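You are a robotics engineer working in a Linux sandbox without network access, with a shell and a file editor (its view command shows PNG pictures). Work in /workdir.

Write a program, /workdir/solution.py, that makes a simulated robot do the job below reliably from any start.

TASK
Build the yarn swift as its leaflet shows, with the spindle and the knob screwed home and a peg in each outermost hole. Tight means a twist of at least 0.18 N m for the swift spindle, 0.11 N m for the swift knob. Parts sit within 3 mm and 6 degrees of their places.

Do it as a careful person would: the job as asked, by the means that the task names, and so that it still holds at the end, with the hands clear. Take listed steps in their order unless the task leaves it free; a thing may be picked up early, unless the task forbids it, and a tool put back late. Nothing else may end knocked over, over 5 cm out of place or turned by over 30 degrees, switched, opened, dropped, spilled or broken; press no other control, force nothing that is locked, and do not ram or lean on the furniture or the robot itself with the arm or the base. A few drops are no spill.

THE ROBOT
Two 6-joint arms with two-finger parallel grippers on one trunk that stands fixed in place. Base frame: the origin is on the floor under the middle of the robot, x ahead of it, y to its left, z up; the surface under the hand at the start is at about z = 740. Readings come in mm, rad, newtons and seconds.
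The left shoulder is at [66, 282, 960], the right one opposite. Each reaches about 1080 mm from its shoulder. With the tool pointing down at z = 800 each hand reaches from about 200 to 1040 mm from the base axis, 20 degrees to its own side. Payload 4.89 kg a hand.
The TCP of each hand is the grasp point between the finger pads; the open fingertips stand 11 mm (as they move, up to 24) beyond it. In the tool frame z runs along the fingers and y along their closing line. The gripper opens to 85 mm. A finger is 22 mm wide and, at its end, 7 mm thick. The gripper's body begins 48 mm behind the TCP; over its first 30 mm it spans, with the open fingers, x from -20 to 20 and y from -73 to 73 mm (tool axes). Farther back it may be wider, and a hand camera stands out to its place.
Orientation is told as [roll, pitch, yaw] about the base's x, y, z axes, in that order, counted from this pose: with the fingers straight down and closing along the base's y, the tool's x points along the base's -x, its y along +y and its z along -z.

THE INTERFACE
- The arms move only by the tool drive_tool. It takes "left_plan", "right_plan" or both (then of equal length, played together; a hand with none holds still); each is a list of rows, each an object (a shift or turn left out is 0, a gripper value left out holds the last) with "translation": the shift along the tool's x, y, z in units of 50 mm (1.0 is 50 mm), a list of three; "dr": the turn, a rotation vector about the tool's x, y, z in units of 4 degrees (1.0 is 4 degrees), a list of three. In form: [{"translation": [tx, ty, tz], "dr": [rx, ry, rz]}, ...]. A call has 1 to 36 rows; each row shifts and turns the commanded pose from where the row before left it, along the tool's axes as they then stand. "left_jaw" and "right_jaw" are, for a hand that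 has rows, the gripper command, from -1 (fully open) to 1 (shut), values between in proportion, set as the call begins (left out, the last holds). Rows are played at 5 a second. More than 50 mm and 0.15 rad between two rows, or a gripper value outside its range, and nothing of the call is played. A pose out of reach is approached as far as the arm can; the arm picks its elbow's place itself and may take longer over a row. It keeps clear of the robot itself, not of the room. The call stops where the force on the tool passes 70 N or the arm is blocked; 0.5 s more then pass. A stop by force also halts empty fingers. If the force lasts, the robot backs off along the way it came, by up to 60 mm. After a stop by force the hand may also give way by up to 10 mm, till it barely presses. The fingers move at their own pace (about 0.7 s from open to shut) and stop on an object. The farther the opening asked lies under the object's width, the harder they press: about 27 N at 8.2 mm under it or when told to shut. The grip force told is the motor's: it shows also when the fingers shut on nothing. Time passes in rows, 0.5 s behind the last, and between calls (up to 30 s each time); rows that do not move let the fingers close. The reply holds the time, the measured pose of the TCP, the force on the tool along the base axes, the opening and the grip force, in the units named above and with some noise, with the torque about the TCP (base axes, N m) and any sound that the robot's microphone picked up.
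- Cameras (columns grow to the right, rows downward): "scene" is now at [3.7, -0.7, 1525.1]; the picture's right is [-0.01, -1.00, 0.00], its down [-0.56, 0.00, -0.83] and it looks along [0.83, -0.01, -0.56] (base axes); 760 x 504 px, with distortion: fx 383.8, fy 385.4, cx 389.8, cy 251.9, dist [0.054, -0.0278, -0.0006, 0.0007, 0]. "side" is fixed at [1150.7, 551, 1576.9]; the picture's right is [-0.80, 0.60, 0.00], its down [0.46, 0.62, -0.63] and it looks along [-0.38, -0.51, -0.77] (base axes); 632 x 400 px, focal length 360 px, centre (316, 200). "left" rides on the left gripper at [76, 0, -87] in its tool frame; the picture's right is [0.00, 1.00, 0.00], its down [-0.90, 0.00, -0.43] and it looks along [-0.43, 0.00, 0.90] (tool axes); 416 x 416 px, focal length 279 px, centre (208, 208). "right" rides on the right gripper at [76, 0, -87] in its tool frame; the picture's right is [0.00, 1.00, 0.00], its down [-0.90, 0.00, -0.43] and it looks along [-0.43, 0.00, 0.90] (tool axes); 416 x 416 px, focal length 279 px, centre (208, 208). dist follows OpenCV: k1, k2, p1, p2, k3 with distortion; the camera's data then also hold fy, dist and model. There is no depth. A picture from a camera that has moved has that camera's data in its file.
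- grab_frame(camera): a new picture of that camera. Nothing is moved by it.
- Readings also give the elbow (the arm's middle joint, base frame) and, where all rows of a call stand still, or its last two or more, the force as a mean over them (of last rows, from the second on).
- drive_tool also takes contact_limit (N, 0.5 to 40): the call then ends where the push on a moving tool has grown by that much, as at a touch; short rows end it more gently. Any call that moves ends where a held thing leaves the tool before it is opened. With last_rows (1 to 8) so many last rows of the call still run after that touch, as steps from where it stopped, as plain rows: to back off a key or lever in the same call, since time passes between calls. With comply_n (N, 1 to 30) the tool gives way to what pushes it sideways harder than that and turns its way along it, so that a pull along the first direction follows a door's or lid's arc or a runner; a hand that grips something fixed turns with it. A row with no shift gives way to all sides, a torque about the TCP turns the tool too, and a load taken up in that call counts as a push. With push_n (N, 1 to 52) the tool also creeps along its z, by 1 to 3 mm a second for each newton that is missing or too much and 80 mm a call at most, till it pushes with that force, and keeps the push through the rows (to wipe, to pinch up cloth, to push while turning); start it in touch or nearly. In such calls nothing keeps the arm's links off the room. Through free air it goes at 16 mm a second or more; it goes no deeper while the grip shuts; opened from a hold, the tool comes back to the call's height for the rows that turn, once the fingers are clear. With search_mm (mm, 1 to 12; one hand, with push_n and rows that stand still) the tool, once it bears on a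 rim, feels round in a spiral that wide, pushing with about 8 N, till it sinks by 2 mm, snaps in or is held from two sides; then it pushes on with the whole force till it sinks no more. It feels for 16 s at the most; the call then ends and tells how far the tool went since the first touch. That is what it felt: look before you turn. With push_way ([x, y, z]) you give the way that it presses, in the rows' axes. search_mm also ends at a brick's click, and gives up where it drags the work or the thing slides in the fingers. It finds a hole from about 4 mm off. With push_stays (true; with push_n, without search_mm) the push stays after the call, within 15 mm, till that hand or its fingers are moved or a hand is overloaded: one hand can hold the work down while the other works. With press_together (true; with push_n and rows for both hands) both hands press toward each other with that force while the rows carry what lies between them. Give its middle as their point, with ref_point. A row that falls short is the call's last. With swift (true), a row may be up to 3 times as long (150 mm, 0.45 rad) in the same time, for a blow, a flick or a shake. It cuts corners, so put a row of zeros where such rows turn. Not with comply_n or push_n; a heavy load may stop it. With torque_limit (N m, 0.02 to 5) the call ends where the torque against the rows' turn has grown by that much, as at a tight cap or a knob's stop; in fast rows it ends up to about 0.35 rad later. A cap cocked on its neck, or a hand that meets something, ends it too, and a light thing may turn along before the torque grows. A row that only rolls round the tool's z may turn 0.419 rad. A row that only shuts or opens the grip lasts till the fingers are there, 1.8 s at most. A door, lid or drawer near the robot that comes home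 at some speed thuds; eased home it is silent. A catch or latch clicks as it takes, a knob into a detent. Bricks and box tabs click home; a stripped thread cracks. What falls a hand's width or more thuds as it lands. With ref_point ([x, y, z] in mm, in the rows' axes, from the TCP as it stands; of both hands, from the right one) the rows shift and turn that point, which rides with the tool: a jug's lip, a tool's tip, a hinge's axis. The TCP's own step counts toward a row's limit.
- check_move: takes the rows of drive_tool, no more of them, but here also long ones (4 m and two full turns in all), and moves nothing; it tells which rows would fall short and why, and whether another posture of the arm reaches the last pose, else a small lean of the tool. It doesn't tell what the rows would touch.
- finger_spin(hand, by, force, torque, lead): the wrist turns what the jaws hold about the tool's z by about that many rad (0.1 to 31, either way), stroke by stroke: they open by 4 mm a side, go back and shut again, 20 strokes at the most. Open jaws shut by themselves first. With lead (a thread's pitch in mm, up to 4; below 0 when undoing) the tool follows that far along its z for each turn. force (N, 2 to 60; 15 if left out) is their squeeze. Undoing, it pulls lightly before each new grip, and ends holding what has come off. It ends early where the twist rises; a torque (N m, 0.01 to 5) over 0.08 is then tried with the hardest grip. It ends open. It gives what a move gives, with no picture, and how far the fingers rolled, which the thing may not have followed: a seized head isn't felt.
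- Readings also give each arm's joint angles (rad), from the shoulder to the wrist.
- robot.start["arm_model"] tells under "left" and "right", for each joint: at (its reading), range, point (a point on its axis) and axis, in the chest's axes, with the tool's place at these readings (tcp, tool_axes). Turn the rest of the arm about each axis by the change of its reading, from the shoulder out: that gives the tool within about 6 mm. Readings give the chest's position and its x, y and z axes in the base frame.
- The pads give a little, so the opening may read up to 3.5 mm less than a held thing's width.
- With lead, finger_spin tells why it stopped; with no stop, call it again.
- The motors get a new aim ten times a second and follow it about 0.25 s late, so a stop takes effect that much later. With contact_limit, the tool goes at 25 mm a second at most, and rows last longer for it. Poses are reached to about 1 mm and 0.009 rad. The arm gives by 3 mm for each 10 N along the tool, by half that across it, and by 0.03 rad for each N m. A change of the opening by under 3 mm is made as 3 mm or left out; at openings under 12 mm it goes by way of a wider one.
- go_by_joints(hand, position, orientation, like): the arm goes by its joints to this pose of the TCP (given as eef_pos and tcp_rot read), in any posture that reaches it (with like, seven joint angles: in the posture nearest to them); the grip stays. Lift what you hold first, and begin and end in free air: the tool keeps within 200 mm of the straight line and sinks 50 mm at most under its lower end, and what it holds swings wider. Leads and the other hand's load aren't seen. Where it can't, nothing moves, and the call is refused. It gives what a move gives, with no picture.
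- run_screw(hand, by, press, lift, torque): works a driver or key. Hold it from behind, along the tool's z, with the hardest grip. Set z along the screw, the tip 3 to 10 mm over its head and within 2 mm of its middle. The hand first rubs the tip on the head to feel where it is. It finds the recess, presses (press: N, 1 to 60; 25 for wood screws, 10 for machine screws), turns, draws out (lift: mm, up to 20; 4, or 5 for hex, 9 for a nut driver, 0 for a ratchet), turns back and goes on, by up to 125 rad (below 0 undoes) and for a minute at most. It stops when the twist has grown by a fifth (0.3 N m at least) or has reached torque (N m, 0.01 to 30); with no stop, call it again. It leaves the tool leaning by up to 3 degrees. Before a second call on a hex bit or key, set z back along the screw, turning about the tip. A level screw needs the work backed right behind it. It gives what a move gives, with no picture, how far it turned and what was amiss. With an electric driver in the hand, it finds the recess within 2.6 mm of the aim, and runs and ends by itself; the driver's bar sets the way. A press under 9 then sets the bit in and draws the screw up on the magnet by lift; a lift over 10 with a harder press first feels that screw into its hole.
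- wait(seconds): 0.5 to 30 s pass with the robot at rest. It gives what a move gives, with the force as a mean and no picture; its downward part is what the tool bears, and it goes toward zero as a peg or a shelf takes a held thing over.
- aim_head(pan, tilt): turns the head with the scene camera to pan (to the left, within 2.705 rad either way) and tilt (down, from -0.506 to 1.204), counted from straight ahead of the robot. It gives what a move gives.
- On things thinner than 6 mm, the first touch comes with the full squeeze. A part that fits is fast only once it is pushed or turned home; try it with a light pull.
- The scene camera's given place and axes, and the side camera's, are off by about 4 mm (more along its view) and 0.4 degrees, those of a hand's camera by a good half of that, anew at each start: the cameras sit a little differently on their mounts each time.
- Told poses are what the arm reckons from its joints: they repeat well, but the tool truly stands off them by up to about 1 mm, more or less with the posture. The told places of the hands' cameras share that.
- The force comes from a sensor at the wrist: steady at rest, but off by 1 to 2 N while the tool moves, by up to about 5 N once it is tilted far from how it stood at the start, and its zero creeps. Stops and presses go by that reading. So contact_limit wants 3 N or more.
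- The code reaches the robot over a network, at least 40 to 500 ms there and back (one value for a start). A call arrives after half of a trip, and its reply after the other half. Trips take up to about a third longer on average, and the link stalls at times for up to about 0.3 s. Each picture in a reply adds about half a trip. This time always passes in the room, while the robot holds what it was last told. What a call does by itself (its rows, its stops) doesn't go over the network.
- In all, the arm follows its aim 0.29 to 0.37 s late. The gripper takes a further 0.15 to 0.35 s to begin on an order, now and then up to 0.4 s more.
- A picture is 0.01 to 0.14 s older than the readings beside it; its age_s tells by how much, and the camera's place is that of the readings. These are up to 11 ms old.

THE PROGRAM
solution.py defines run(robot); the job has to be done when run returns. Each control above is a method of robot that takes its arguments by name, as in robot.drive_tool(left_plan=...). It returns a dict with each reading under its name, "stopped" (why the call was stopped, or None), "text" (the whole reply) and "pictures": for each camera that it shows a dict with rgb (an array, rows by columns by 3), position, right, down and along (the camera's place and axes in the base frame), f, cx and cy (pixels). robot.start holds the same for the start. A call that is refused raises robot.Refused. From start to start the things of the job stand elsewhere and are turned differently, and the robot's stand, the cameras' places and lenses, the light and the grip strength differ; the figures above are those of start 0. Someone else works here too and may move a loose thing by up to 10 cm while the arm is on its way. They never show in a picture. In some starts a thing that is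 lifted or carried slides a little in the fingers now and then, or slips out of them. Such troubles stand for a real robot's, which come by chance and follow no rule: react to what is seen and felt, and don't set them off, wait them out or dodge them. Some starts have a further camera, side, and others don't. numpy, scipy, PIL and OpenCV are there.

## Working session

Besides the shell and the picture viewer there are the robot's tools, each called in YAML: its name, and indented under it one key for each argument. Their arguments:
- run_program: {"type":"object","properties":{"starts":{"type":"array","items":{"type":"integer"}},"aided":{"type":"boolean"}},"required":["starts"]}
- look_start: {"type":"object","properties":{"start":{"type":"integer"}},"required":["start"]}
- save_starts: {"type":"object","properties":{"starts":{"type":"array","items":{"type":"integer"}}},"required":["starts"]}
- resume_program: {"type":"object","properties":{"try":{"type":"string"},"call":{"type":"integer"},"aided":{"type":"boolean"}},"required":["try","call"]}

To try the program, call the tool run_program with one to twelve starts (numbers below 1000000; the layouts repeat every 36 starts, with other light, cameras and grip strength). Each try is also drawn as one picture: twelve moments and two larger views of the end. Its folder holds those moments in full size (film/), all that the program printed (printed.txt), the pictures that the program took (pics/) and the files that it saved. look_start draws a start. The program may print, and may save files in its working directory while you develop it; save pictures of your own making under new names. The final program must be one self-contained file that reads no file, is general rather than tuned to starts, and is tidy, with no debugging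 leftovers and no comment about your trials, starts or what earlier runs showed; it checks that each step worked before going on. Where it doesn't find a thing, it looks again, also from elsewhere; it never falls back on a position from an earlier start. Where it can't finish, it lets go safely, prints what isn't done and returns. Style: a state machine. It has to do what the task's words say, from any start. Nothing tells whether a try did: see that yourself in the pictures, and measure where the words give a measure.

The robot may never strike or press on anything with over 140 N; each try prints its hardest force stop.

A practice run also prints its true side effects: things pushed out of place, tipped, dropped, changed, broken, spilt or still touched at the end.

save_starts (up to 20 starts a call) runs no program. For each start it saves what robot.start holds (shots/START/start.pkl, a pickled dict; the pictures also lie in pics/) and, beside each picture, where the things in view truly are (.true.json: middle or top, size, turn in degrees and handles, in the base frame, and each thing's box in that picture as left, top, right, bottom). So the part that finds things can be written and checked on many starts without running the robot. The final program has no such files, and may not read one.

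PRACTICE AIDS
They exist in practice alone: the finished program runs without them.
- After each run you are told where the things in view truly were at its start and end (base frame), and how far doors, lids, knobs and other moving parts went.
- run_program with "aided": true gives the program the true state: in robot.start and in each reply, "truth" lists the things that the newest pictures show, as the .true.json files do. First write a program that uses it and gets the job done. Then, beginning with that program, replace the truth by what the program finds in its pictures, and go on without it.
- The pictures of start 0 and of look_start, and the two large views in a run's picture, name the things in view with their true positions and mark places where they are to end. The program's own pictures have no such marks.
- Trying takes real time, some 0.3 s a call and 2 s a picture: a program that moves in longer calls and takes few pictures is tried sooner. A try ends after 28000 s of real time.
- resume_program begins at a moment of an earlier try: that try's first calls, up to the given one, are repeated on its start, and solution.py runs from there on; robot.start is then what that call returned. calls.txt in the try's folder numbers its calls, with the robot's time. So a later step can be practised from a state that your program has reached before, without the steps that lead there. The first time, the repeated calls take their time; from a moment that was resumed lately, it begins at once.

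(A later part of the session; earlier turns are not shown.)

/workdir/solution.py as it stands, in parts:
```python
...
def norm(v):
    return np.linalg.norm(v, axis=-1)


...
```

View /workdir/runs/046_start455/film.png

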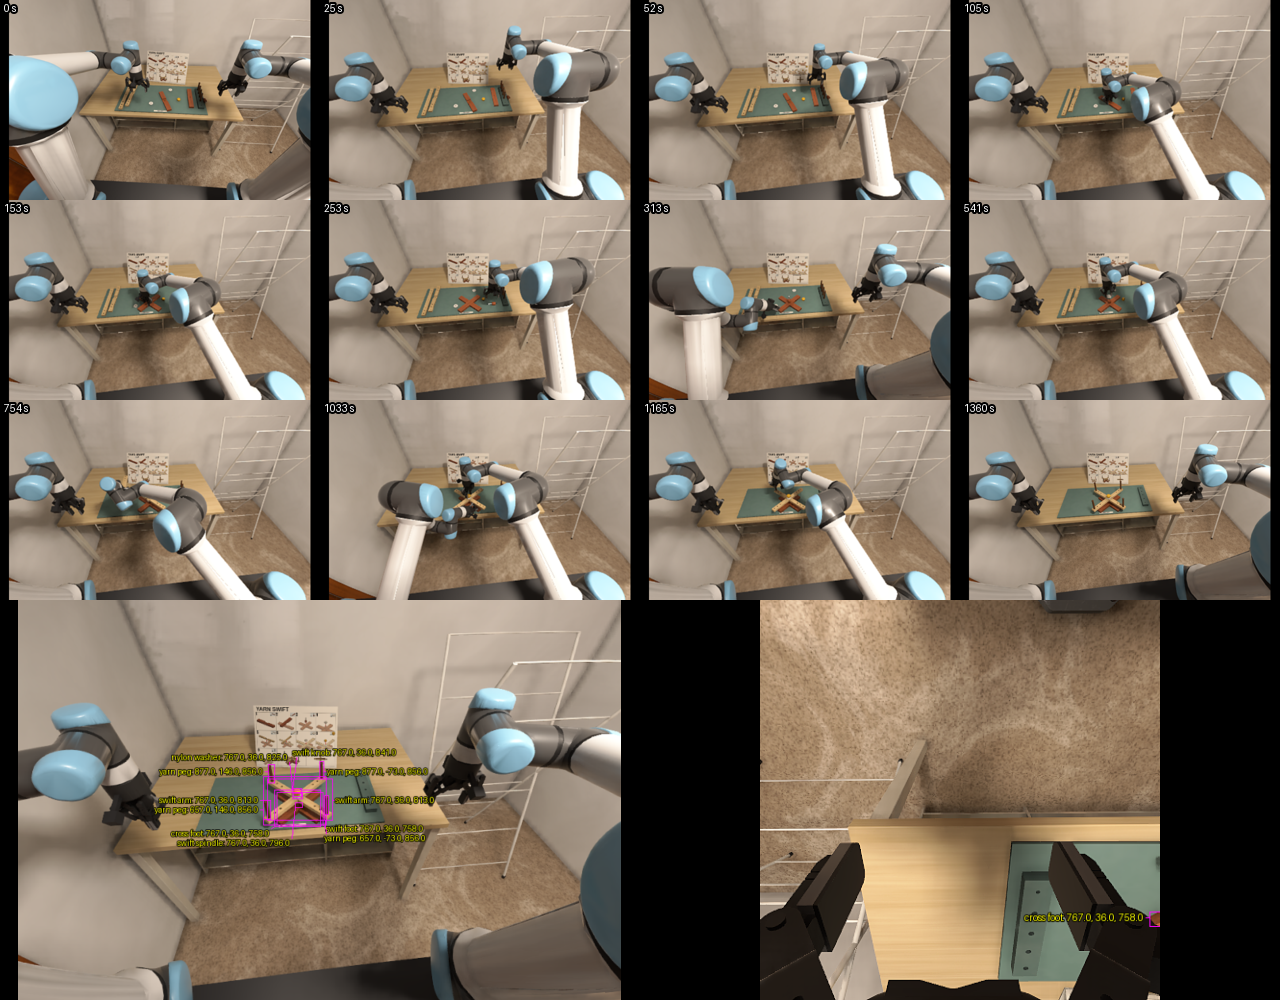

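run_program:
  starts: [504,505,506,509,512,516,519,520,522,526,531,538]

```text
start 504: the program ran to its end; ended at 1489 s after 483 calls; force stops 0; side effects: none; picture: runs/047_start504/film.png
truly, at the start (base frame, mm): swift foot middle [745.0, 126.0, 758.0], turned -84.0 degrees; cross foot middle [796.0, -182.0, 758.0], turned 2.0 degrees; nylon washer middle [683.0, -79.0, 753.0], turned -90.0 degrees; nylon washer middle [931.0, 219.0, 753.0], turned 18.0 degrees; swift arm middle [780.0, 327.0, 757.0], turned 2.0 degrees; swift arm middle [778.0, 402.0, 757.0], turned 2.0 degrees; yarn peg middle [749.0, -264.0, 806.0], turned -88.0 degrees; yarn peg middle [799.0, -262.0, 806.0], turned -88.0 degrees; yarn peg middle [849.0, -261.0, 806.0], turned -88.0 degrees; yarn peg middle [899.0, -259.0, 806.0], turned -88.0 degrees; swift spindle middle [657.0, -247.0, 764.0], turned -91.0 degrees; swift knob middle [739.0, -101.0, 760.0], turned -76.0 degrees; peg holder middle [799.0, -262.0, 760.0], turned -88.0 degrees; yarn swift project board middle [788.0, 72.0, 744.0], turned -88.0 degrees
truly, at the end (base frame, mm): swift foot middle [718.0, 87.0, 758.0], turned -44.0 degrees; cross foot middle [718.0, 87.0, 758.0], turned 47.0 degrees; nylon washer middle [718.0, 87.0, 801.0], turned -71.0 degrees; nylon washer middle [718.0, 87.0, 825.0], turned 1.0 degrees; swift arm middle [718.0, 87.0, 813.0], turned -43.0 degrees; swift arm middle [718.0, 88.0, 813.0], turned 47.0 degrees; yarn peg middle [823.0, 201.0, 856.0], turned -57.0 degrees; yarn peg middle [605.0, 193.0, 856.0], turned -48.0 degrees; yarn peg middle [831.0, -18.0, 856.0], turned -64.0 degrees; yarn peg middle [612.0, -26.0, 856.0], turned -63.0 degrees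; swift spindle middle [718.0, 87.0, 796.0], turned -158.0 degrees; swift knob middle [718.0, 87.0, 841.0], turned -59.0 degrees; peg holder middle [799.0, -263.0, 760.0], turned -88.0 degrees
Setback while trying to stand the spindle in the feet: the fingers met something on their way to the spindle
Setback while trying to stand the spindle in the feet: the fingers met something on their way to the spindle
The yarn swift is built.

start 505: the program ran to its end; ended at 1182 s after 436 calls; force stops 0; side effects: none; picture: runs/047_start505/film.png
truly, at the start (base frame, mm): swift foot middle [732.0, 108.0, 758.0], turned 179.0 degrees; cross foot middle [799.0, -175.0, 758.0], turned 2.0 degrees; nylon washer middle [705.0, 230.0, 753.0], turned -24.0 degrees; nylon washer middle [867.0, 229.0, 753.0], turned -180.0 degrees; swift arm middle [780.0, 334.0, 757.0], turned 2.0 degrees; swift arm middle [778.0, 409.0, 757.0], turned 2.0 degrees; yarn peg middle [752.0, -257.0, 806.0], turned -88.0 degrees; yarn peg middle [802.0, -255.0, 806.0], turned -88.0 degrees; yarn peg middle [851.0, -253.0, 806.0], turned -88.0 degrees; yarn peg middle [901.0, -252.0, 806.0], turned -88.0 degrees; swift spindle middle [830.0, -73.0, 764.0], turned 176.0 degrees; swift knob middle [594.0, -75.0, 755.0], turned -84.0 degrees; peg holder middle [802.0, -255.0, 760.0], turned -88.0 degrees; yarn swift project board middle [789.0, 80.0, 744.0], turned -88.0 degrees
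truly, at the end (base frame, mm): swift foot middle [738.0, 69.0, 758.0], turned 167.0 degrees; cross foot middle [738.0, 69.0, 758.0], turned 77.0 degrees; nylon washer middle [738.0, 69.0, 801.0], turned -40.0 degrees; nylon washer middle [738.0, 69.0, 825.0], turned 159.0 degrees; swift arm middle [738.0, 69.0, 813.0], turned -13.0 degrees; swift arm middle [738.0, 69.0, 813.0], turned -103.0 degrees; yarn peg middle [889.0, 35.0, 856.0], turned -64.0 degrees; yarn peg middle [587.0, 104.0, 856.0], turned -62.0 degrees; yarn peg middle [772.0, 221.0, 856.0], turned -50.0 degrees; yarn peg middle [703.0, -82.0, 856.0], turned -80.0 degrees; swift spindle middle [738.0, 69.0, 796.0], turned -83.0 degrees; swift knob middle [738.0, 69.0, 841.0], turned 55.0 degrees; peg holder middle [802.0, -255.0, 760.0], turned -88.0 degrees
The yarn swift is built.

start 506: the program ran to its end; ended at 1392 s after 470 calls; force stops 0; side effects: none; picture: runs/047_start506/film.png
truly, at the start (base frame, mm): swift foot middle [815.0, 69.0, 758.0], turned 100.0 degrees; cross foot middle [843.0, -183.0, 758.0], turned -1.0 degrees; nylon washer middle [856.0, 266.0, 753.0], turned 119.0 degrees; nylon washer middle [965.0, 206.0, 753.0], turned -112.0 degrees; swift arm middle [850.0, 327.0, 757.0], turned -1.0 degrees; swift arm middle [851.0, 402.0, 757.0], turned -1.0 degrees; yarn peg middle [791.0, -262.0, 806.0], turned -91.0 degrees; yarn peg middle [841.0, -263.0, 806.0], turned -91.0 degrees; yarn peg middle [891.0, -263.0, 806.0], turned -91.0 degrees; yarn peg middle [941.0, -264.0, 806.0], turned -91.0 degrees; swift spindle middle [720.0, 26.0, 764.0], turned -24.0 degrees; swift knob middle [645.0, 8.0, 751.0], turned -107.0 degrees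; yarn swift project board middle [846.0, 72.0, 744.0], turned -91.0 degrees; peg holder middle [841.0, -263.0, 760.0], turned -91.0 degrees
truly, at the end (base frame, mm): swift foot middle [840.0, 162.0, 758.0], turned 133.0 degrees; cross foot middle [840.0, 162.0, 758.0], turned 44.0 degrees; nylon washer middle [840.0, 162.0, 825.0], turned 108.0 degrees; nylon washer middle [841.0, 162.0, 801.0], turned -122.0 degrees; swift arm middle [840.0, 162.0, 813.0], turned -47.0 degrees; swift arm middle [840.0, 162.0, 813.0], turned 43.0 degrees; yarn peg middle [954.0, 267.0, 856.0], turned -56.0 degrees; yarn peg middle [946.0, 49.0, 856.0], turned -62.0 degrees; yarn peg middle [726.0, 56.0, 856.0], turned -74.0 degrees; yarn peg middle [734.0, 275.0, 856.0], turned -43.0 degrees; swift spindle middle [840.0, 162.0, 796.0], turned -72.0 degrees; swift knob middle [840.0, 162.0, 841.0], turned -81.0 degrees
Setback while trying to lay the cross foot into it: the cross foot slipped out of the fingers
The yarn swift is built.

start 509: the program ran to its end; ended at 1310 s after 491 calls; force stops 0; side effects: none; picture: runs/047_start509/film.png
truly, at the start (base frame, mm): swift foot middle [800.0, 105.0, 758.0], turned -94.0 degrees; cross foot middle [799.0, -224.0, 758.0], turned 0.0 degrees; nylon washer middle [610.0, 32.0, 750.0], turned 150.0 degrees; nylon washer middle [953.0, 141.0, 753.0], turned 14.0 degrees; swift arm middle [795.0, 286.0, 757.0], turned 0.0 degrees; swift arm middle [794.0, 361.0, 757.0], turned 0.0 degrees; yarn peg middle [750.0, -305.0, 806.0], turned -90.0 degrees; yarn peg middle [800.0, -304.0, 806.0], turned -90.0 degrees; yarn peg middle [850.0, -304.0, 806.0], turned -90.0 degrees; yarn peg middle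 [900.0, -304.0, 806.0], turned -90.0 degrees; swift spindle middle [778.0, -363.0, 755.0], turned 93.0 degrees; swift knob middle [743.0, -86.0, 760.0], turned -33.0 degrees; peg holder middle [800.0, -304.0, 760.0], turned -90.0 degrees
truly, at the end (base frame, mm): swift foot middle [740.0, 40.0, 758.0], turned -134.0 degrees; cross foot middle [740.0, 40.0, 758.0], turned -44.0 degrees; nylon washer middle [740.0, 40.0, 801.0], turned -173.0 degrees; nylon washer middle [740.0, 40.0, 825.0], turned -55.0 degrees; swift arm middle [740.0, 40.0, 813.0], turned 47.0 degrees; swift arm middle [740.0, 40.0, 813.0], turned -43.0 degrees; yarn peg middle [845.0, 153.0, 856.0], turned -62.0 degrees; yarn peg middle [634.0, -73.0, 856.0], turned -70.0 degrees; yarn peg middle [627.0, 146.0, 856.0], turned -51.0 degrees; yarn peg middle [853.0, -66.0, 856.0], turned -68.0 degrees; swift spindle middle [740.0, 40.0, 796.0], turned 45.0 degrees; swift knob middle [740.0, 40.0, 841.0], turned -42.0 degrees; peg holder middle [801.0, -304.0, 760.0], turned -89.0 degrees
Setback while trying to put on the upper washer: the washer is not where it was
Setback while trying to put on the upper washer: the washer is not where it was
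The yarn swift is built.

start 512: the program ran to its end; ended at 1403 s after 454 calls; force stops 0; side effects: none; picture: runs/047_start512/film.png
truly, at the start (base frame, mm): swift foot middle [872.0, -23.0, 758.0], turned -153.0 degrees; cross foot middle [845.0, -246.0, 758.0], turned 2.0 degrees; nylon washer middle [734.0, 90.0, 753.0], turned 160.0 degrees; nylon washer middle [892.0, 160.0, 753.0], turned 117.0 degrees; swift arm middle [826.0, 264.0, 757.0], turned 2.0 degrees; swift arm middle [823.0, 339.0, 757.0], turned 2.0 degrees; yarn peg middle [798.0, -328.0, 806.0], turned -88.0 degrees; yarn peg middle [848.0, -326.0, 806.0], turned -88.0 degrees; yarn peg middle [898.0, -324.0, 806.0], turned -88.0 degrees; yarn peg middle [948.0, -322.0, 806.0], turned -88.0 degrees; swift spindle middle [900.0, -422.0, 754.0], turned -106.0 degrees; swift knob middle [672.0, -36.0, 760.0], turned -145.0 degrees; peg holder middle [848.0, -326.0, 760.0], turned -88.0 degrees; yarn swift project board middle [836.0, 9.0, 744.0], turned -88.0 degrees
truly, at the end (base frame, mm): swift foot middle [767.0, -32.0, 758.0], turned -133.0 degrees; cross foot middle [767.0, -32.0, 758.0], turned -43.0 degrees; nylon washer middle [767.0, -32.0, 801.0], turned 146.0 degrees; nylon washer middle [767.0, -32.0, 825.0], turned 96.0 degrees; swift arm middle [767.0, -32.0, 813.0], turned 47.0 degrees; swift arm middle [767.0, -32.0, 813.0], turned -43.0 degrees; yarn peg middle [873.0, 80.0, 856.0], turned -58.0 degrees; yarn peg middle [661.0, -145.0, 856.0], turned -70.0 degrees; yarn peg middle [880.0, -138.0, 856.0], turned -70.0 degrees; yarn peg middle [655.0, 75.0, 856.0], turned -59.0 degrees; swift spindle middle [767.0, -32.0, 796.0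], turned -134.0 degrees; swift knob middle [767.0, -32.0, 841.0], turned -147.0 degrees
The yarn swift is built.

start 516: the program ran to its end; ended at 1326 s after 493 calls; force stops 0; side effects: none; picture: runs/047_start516/film.png
truly, at the start (base frame, mm): swift foot middle [849.0, 114.0, 758.0], turned -89.0 degrees; cross foot middle [843.0, -140.0, 758.0], turned 0.0 degrees; nylon washer middle [681.0, 356.0, 753.0], turned 149.0 degrees; nylon washer middle [937.0, 171.0, 753.0], turned -54.0 degrees; swift arm middle [777.0, 123.0, 757.0], turned 93.0 degrees; swift arm middle [835.0, 444.0, 757.0], turned 1.0 degrees; yarn peg middle [794.0, -222.0, 806.0], turned -89.0 degrees; yarn peg middle [844.0, -221.0, 806.0], turned -89.0 degrees; yarn peg middle [894.0, -220.0, 806.0], turned -89.0 degrees; yarn peg middle [944.0, -219.0, 806.0], turned -89.0 degrees; swift spindle middle [743.0, -166.0, 782.0], turned 35.0 degrees; swift knob middle [638.0, -147.0, 755.0], turned 81.0 degrees; peg holder middle [844.0, -221.0, 760.0], turned -89.0 degrees
truly, at the end (base frame, mm): swift foot middle [773.0, 136.0, 758.0], turned -134.0 degrees; cross foot middle [773.0, 136.0, 758.0], turned -44.0 degrees; nylon washer middle [772.0, 136.0, 825.0], turned 133.0 degrees; nylon washer middle [773.0, 136.0, 801.0], turned -56.0 degrees; swift arm middle [773.0, 137.0, 813.0], turned -135.0 degrees; swift arm middle [773.0, 137.0, 813.0], turned -45.0 degrees; yarn peg middle [882.0, 247.0, 856.0], turned -62.0 degrees; yarn peg middle [663.0, 246.0, 856.0], turned -51.0 degrees; yarn peg middle [883.0, 28.0, 856.0], turned -70.0 degrees; yarn peg middle [663.0, 27.0, 856.0], turned -67.0 degrees; swift spindle middle [773.0,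 136.0, 796.0], turned -149.0 degrees; swift knob middle [773.0, 136.0, 841.0], turned -170.0 degrees
Setback while trying to lay down the swift foot: the arm is not where it was
The yarn swift is built.

start 519: the program ran to its end; ended at 1439 s after 518 calls; force stops 0; side effects: none; picture: runs/047_start519/film.png
truly, at the start (base frame, mm): swift foot middle [784.0, 127.0, 758.0], turned 172.0 degrees; cross foot middle [850.0, -188.0, 758.0], turned 0.0 degrees; nylon washer middle [659.0, 55.0, 750.0], turned -13.0 degrees; nylon washer middle [953.0, 17.0, 753.0], turned 76.0 degrees; swift arm middle [816.0, 315.0, 757.0], turned 175.0 degrees; swift arm middle [847.0, 397.0, 757.0], turned 0.0 degrees; yarn peg middle [801.0, -268.0, 806.0], turned -90.0 degrees; yarn peg middle [851.0, -268.0, 806.0], turned -90.0 degrees; yarn peg middle [901.0, -267.0, 806.0], turned -90.0 degrees; yarn peg middle [951.0, -267.0, 806.0], turned -90.0 degrees; swift spindle middle [923.0, -331.0, 754.0], turned -79.0 degrees; swift knob middle [744.0, 17.0, 760.0], turned -116.0 degrees; yarn swift project board middle [849.0, 67.0, 744.0], turned -90.0 degrees; peg holder middle [851.0, -268.0, 760.0], turned -90.0 degrees
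truly, at the end (base frame, mm): swift foot middle [809.0, 126.0, 758.0], turned 177.0 degrees; cross foot middle [809.0, 126.0, 758.0], turned 87.0 degrees; nylon washer middle [809.0, 127.0, 801.0], turned 45.0 degrees; nylon washer middle [809.0, 126.0, 825.0], turned 81.0 degrees; swift arm middle [808.0, 127.0, 813.0], turned 177.0 degrees; swift arm middle [808.0, 127.0, 813.0], turned -94.0 degrees; yarn peg middle [818.0, 281.0, 856.0], turned -49.0 degrees; yarn peg middle [799.0, -28.0, 856.0], turned -67.0 degrees; yarn peg middle [654.0, 136.0, 856.0], turned -54.0 degrees; yarn peg middle [963.0, 117.0, 856.0], turned -70.0 degrees; swift spindle middle [809.0, 126.0, 796.0], turned -55.0 degrees; swift knob middle [809.0, 126.0, 841.0], turned -97.0 degrees
Setback while trying to stand the spindle in the feet: the spindle slipped out of the fingers
Setback while trying to stand the spindle in the feet: the spindle slipped out of the fingers
The yarn swift is built.

start 520: the program ran to its end; ended at 1419 s after 445 calls; force stops 0; side effects: none; picture: runs/047_start520/film.png
truly, at the start (base frame, mm): swift foot middle [859.0, 106.0, 758.0], turned -174.0 degrees; cross foot middle [833.0, -106.0, 758.0], turned 0.0 degrees; nylon washer middle [679.0, 225.0, 753.0], turned 150.0 degrees; nylon washer middle [884.0, 216.0, 753.0], turned -103.0 degrees; swift arm middle [836.0, 404.0, 757.0], turned 0.0 degrees; swift arm middle [836.0, 479.0, 757.0], turned 0.0 degrees; yarn peg middle [782.0, -186.0, 806.0], turned -90.0 degrees; yarn peg middle [832.0, -186.0, 806.0], turned -90.0 degrees; yarn peg middle [882.0, -186.0, 806.0], turned -90.0 degrees; yarn peg middle [932.0, -187.0, 806.0], turned -90.0 degrees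; swift spindle middle [725.0, -56.0, 767.0], turned 93.0 degrees; swift knob middle [810.0, 25.0, 760.0], turned -62.0 degrees; yarn swift project board middle [835.0, 149.0, 744.0], turned -90.0 degrees; peg holder middle [832.0, -186.0, 760.0], turned -90.0 degrees
truly, at the end (base frame, mm): swift foot middle [778.0, 220.0, 758.0], turned -135.0 degrees; cross foot middle [778.0, 220.0, 758.0], turned -45.0 degrees; nylon washer middle [778.0, 220.0, 801.0], turned 148.0 degrees; nylon washer middle [778.0, 220.0, 825.0], turned -107.0 degrees; swift arm middle [778.0, 219.0, 813.0], turned 45.0 degrees; swift arm middle [778.0, 219.0, 813.0], turned -45.0 degrees; yarn peg middle [887.0, 329.0, 856.0], turned -57.0 degrees; yarn peg middle [669.0, 109.0, 856.0], turned -68.0 degrees; yarn peg middle [668.0, 329.0, 856.0], turned -60.0 degrees; yarn peg middle [888.0, 110.0, 856.0], turned -71.0 degrees; swift spindle middle [778.0, 220.0, 796.0], turned 3.0 degrees; swift knob middle [778.0, 220.0, 841.0], turned -37.0 degrees
The yarn swift is built.

start 522: the program ran to its end; ended at 1172 s after 414 calls; force stops 0; side effects: none; picture: runs/047_start522/film.png
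truly, at the start (base frame, mm): swift foot middle [803.0, -116.0, 758.0], turned -53.0 degrees; cross foot middle [844.0, -267.0, 758.0], turned 1.0 degrees; nylon washer middle [736.0, 96.0, 753.0], turned -163.0 degrees; nylon washer middle [969.0, -64.0, 753.0], turned 15.0 degrees; swift arm middle [839.0, 243.0, 757.0], turned 1.0 degrees; swift arm middle [839.0, 318.0, 757.0], turned 1.0 degrees; yarn peg middle [795.0, -348.0, 806.0], turned -89.0 degrees; yarn peg middle [845.0, -347.0, 806.0], turned -89.0 degrees; yarn peg middle [895.0, -347.0, 806.0], turned -89.0 degrees; yarn peg middle [945.0, -346.0, 806.0], turned -89.0 degrees; swift spindle middle [648.0, -398.0, 755.0], turned 54.0 degrees; swift knob middle [680.0, -167.0, 760.0], turned -175.0 degrees; peg holder middle [845.0, -347.0, 760.0], turned -89.0 degrees
truly, at the end (base frame, mm): swift foot middle [804.0, -83.0, 758.0], turned -29.0 degrees; cross foot middle [804.0, -82.0, 758.0], turned 61.0 degrees; nylon washer middle [804.0, -83.0, 825.0], turned -179.0 degrees; nylon washer middle [805.0, -83.0, 801.0], turned 22.0 degrees; swift arm middle [804.0, -83.0, 813.0], turned -29.0 degrees; swift arm middle [804.0, -83.0, 813.0], turned 61.0 degrees; yarn peg middle [728.0, -218.0, 856.0], turned -79.0 degrees; yarn peg middle [880.0, 52.0, 856.0], turned -69.0 degrees; yarn peg middle [669.0, -8.0, 856.0], turned -64.0 degrees; yarn peg middle [940.0, -158.0, 856.0], turned -69.0 degrees; swift spindle middle [804.0, -83.0, 796.0], turned 50.0 degrees; swift knob middle [804.0, -83.0, 841.0], turned -158.0 degrees
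The yarn swift is built.

start 526: the program ran to its end; ended at 1243 s after 409 calls; force stops 0; side effects: none; picture: runs/047_start526/film.png
truly, at the start (base frame, mm): swift foot middle [818.0, 232.0, 758.0], turned -6.0 degrees; cross foot middle [799.0, -69.0, 758.0], turned 1.0 degrees; nylon washer middle [716.0, 326.0, 753.0], turned -17.0 degrees; nylon washer middle [877.0, 117.0, 753.0], turned 135.0 degrees; swift arm middle [789.0, 441.0, 757.0], turned 1.0 degrees; swift arm middle [787.0, 516.0, 757.0], turned 1.0 degrees; yarn peg middle [750.0, -150.0, 806.0], turned -89.0 degrees; yarn peg middle [800.0, -149.0, 806.0], turned -89.0 degrees; yarn peg middle [850.0, -148.0, 806.0], turned -89.0 degrees; yarn peg middle [900.0, -147.0, 806.0], turned -89.0 degrees; swift spindle middle [779.0, 14.0, 764.0], turned -149.0 degrees; swift knob middle [624.0, -107.0, 760.0], turned 163.0 degrees; peg holder middle [800.0, -149.0, 760.0], turned -89.0 degrees; yarn swift project board middle [794.0, 186.0, 744.0], turned -89.0 degrees
truly, at the end (base frame, mm): swift foot middle [728.0, 172.0, 758.0], turned -45.0 degrees; cross foot middle [728.0, 172.0, 758.0], turned 46.0 degrees; nylon washer middle [728.0, 172.0, 825.0], turned -35.0 degrees; nylon washer middle [728.0, 172.0, 801.0], turned 136.0 degrees; swift arm middle [728.0, 172.0, 813.0], turned -45.0 degrees; swift arm middle [728.0, 172.0, 813.0], turned 45.0 degrees; yarn peg middle [838.0, 281.0, 856.0], turned -56.0 degrees; yarn peg middle [619.0, 282.0, 856.0], turned -51.0 degrees; yarn peg middle [618.0, 63.0, 856.0], turned -67.0 degrees; yarn peg middle [837.0, 62.0, 856.0], turned -80.0 degrees; swift spindle middle [728.0, 172.0, 796.0], turned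 -84.0 degrees; swift knob middle [728.0, 172.0, 841.0], turned -166.0 degrees
The yarn swift is built.

start 531: the program ran to its end; ended at 1267 s after 427 calls; force stops 0; side effects: none; picture: runs/047_start531/film.png
truly, at the start (base frame, mm): swift foot middle [820.0, 170.0, 758.0], turned -5.0 degrees; cross foot middle [835.0, -135.0, 758.0], turned 0.0 degrees; nylon washer middle [785.0, 521.0, 744.0], turned -1.0 degrees; nylon washer middle [900.0, 66.0, 753.0], turned -44.0 degrees; swift arm middle [835.0, 375.0, 757.0], turned 0.0 degrees; swift arm middle [835.0, 450.0, 757.0], turned 0.0 degrees; yarn peg middle [785.0, -215.0, 806.0], turned -90.0 degrees; yarn peg middle [835.0, -215.0, 806.0], turned -90.0 degrees; yarn peg middle [885.0, -215.0, 806.0], turned -90.0 degrees; yarn peg middle [935.0, -215.0, 806.0], turned -90.0 degrees; swift spindle middle [708.0, -269.0, 755.0], turned 115.0 degrees; swift knob middle [706.0, 38.0, 760.0], turned 7.0 degrees; yarn swift project board middle [835.0, 120.0, 744.0], turned -90.0 degrees; peg holder middle [835.0, -215.0, 760.0], turned -90.0 degrees
truly, at the end (base frame, mm): swift foot middle [787.0, 141.0, 758.0], turned 15.0 degrees; cross foot middle [786.0, 141.0, 758.0], turned 105.0 degrees; nylon washer middle [786.0, 141.0, 825.0], turned -30.0 degrees; nylon washer middle [787.0, 141.0, 801.0], turned -40.0 degrees; swift arm middle [786.0, 141.0, 813.0], turned 14.0 degrees; swift arm middle [786.0, 141.0, 813.0], turned -76.0 degrees; yarn peg middle [936.0, 178.0, 856.0], turned -66.0 degrees; yarn peg middle [635.0, 104.0, 856.0], turned -66.0 degrees; yarn peg middle [822.0, -10.0, 856.0], turned -83.0 degrees; yarn peg middle [750.0, 291.0,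 856.0], turned -56.0 degrees; swift spindle middle [787.0, 141.0, 796.0], turned 64.0 degrees; swift knob middle [787.0, 141.0, 841.0], turned 14.0 degrees
The yarn swift is built.

start 538: the program ran to its end; ended at 1362 s after 504 calls; force stops 0; side effects: none; picture: runs/047_start538/film.png
truly, at the start (base frame, mm): swift foot middle [840.0, -41.0, 758.0], turned 21.0 degrees; cross foot middle [840.0, -171.0, 758.0], turned 0.0 degrees; nylon washer middle [710.0, 157.0, 753.0], turned -4.0 degrees; nylon washer middle [956.0, 98.0, 753.0], turned -109.0 degrees; swift arm middle [842.0, 339.0, 757.0], turned 0.0 degrees; swift arm middle [842.0, 414.0, 757.0], turned 0.0 degrees; yarn peg middle [790.0, -250.0, 806.0], turned -90.0 degrees; yarn peg middle [840.0, -251.0, 806.0], turned -90.0 degrees; yarn peg middle [890.0, -251.0, 806.0], turned -90.0 degrees; yarn peg middle [940.0, -251.0, 806.0], turned -90.0 degrees; swift spindle middle [674.0, -98.0, 764.0], turned 20.0 degrees; swift knob middle [675.0, 77.0, 760.0], turned 33.0 degrees; peg holder middle [840.0, -251.0, 760.0], turned -90.0 degrees
truly, at the end (base frame, mm): swift foot middle [791.0, 14.0, 758.0], turned 0.0 degrees; cross foot middle [791.0, 15.0, 758.0], turned 90.0 degrees; nylon washer middle [792.0, 14.0, 801.0], turned -12.0 degrees; nylon washer middle [791.0, 14.0, 825.0], turned -107.0 degrees; swift arm middle [791.0, 14.0, 813.0], turned 1.0 degrees; swift arm middle [791.0, 14.0, 813.0], turned -90.0 degrees; yarn peg middle [791.0, 169.0, 856.0], turned -72.0 degrees; yarn peg middle [791.0, -141.0, 856.0], turned -73.0 degrees; yarn peg middle [946.0, 16.0, 856.0], turned 128.0 degrees; yarn peg middle [636.0, 13.0, 856.0],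 turned -62.0 degrees; swift spindle middle [791.0, 14.0, 796.0], turned -10.0 degrees; swift knob middle [791.0, 14.0, 841.0], turned 27.0 degrees
Setback while trying to put on the lower arm: the arm slipped out of the fingers
Setback while trying to stand a peg in each outermost hole: the peg slipped out of the fingers
The yarn swift is built.
```

```bash
cd /workdir; cmp solution.py runs/047_start538/solution.py && echo "solution.py = the version that ran"; python - <<'E'
import numpy as np,glob
from PIL import Image, ImageDraw
# start: foot xy, foot yaw, cross yaw, arm yaws, pegs xy (true end values from the run's reply)
E={504:((718,87),-44,47,(-43,47),[(823,201),(605,193),(831,-18),(612,-26)]),
505:((738,69),167,77,(-13,-103),[(889,35),(587,104),(772,221),(703,-82)]),
506:((840,162),133,44,(-47,43),[(954,267),(946,49),(726,56),(734,275)]),
509:((740,40),-134,-44,(47,-43),[(845,153),(634,-73),(627,146),(853,-66)]),
512:((767,-32),-133,-43,(47,-43),[(873,80),(661,-145),(880,-138),(655,75)]),
516:((773,136),-134,-44,(-135,-45),[(882,247),(663,246),(883,28),(663,27)]),
519:((809,126),177,87,(177,-94),[(818,281),(799,-28),(654,136),(963,117)]),
520:((778,220),-135,-45,(45,-45),[(887,329),(669,109),(668,329),(888,110)]),
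522:((804,-83),-29,61,(-29,61),[(728,-218),(880,52),(669,-8),(940,-158)]),
526:((728,172),-45,46,(-45,45),[(838,281),(619,282),(618,63),(837,62)]),
531:((787,141),15,105,(14,-76),[(936,178),(635,104),(822,-10),(750,291)]),
538:((791,14),0,90,(1,-90),[(791,169),(791,-141),(946,16),(636,13)])}
W=Image.new('RGB',(4*400,3*260))
for k,(s,(c,f,x,a,p)) in enumerate(E.items()):
    r=np.linalg.norm(np.subtract(p,c),axis=1)
    print(s,'peg radius %.1f..%.1f'%(r.min(),r.max()),'worst angle',max(abs((y-f+45)%90-45) for y in (x,*a)))
    im=Image.open(sorted(glob.glob(f'runs/047_start{s}/film/*.png'))[-1]).convert('RGB'); w,h=im.size
    im=im.crop((int(.2*w),int(.17*h),int(.8*w),int(.72*h))).resize((400,260),Image.LANCZOS); ImageDraw.Draw(im).text((4,4),str(s),fill=(255,0,255)); W.paste(im,(k%4*400,k//4*260))
W.save('view/m.png')
E
cat runs/04[67]_*/printed.txt | grep Setback | sed 's/.*: //' | sort | uniq -c
```

```text
solution.py = the version that ran
504 peg radius 154.3..155.0 worst angle 1
505 peg radius 154.8..155.8 worst angle 0
506 peg radius 154.9..155.7 worst angle 1
509 peg radius 154.3..154.9 worst angle 1
512 peg radius 154.2..154.9 worst angle 0
516 peg radius 154.2..155.6 worst angle 1
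519 peg radius 154.3..155.3 worst angle 1
520 peg radius 154.1..155.6 worst angle 0
522 peg radius 154.4..155.3 worst angle 0
526 peg radius 154.9..154.9 worst angle 1
531 peg radius 153.5..156.4 worst angle 1
538 peg radius 155.0..155.0 worst angle 1
      1 the arm is not where it was
      1 the arm slipped out of the fingers
      1 the cross foot slipped out of the fingers
      2 the fingers met something on their way to the spindle
      1 the left camera is overexposed, so the other one has to do all the looking
      1 the peg slipped out of the fingers
      2 the spindle slipped out of the fingers
      2 the washer is not where it was
      1 the washer slipped out of the fingers
```

View /workdir/view/m.png

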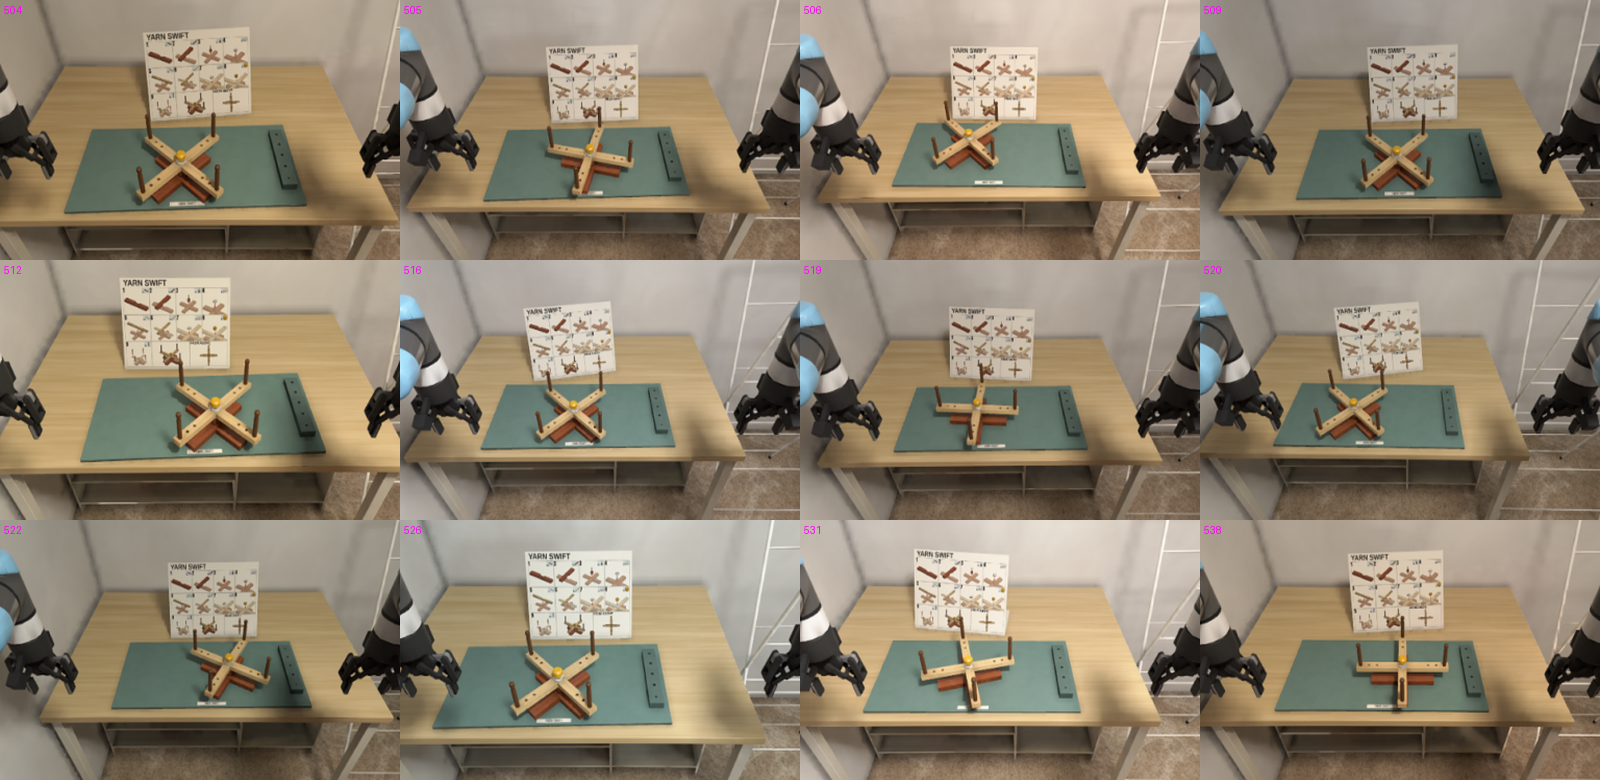

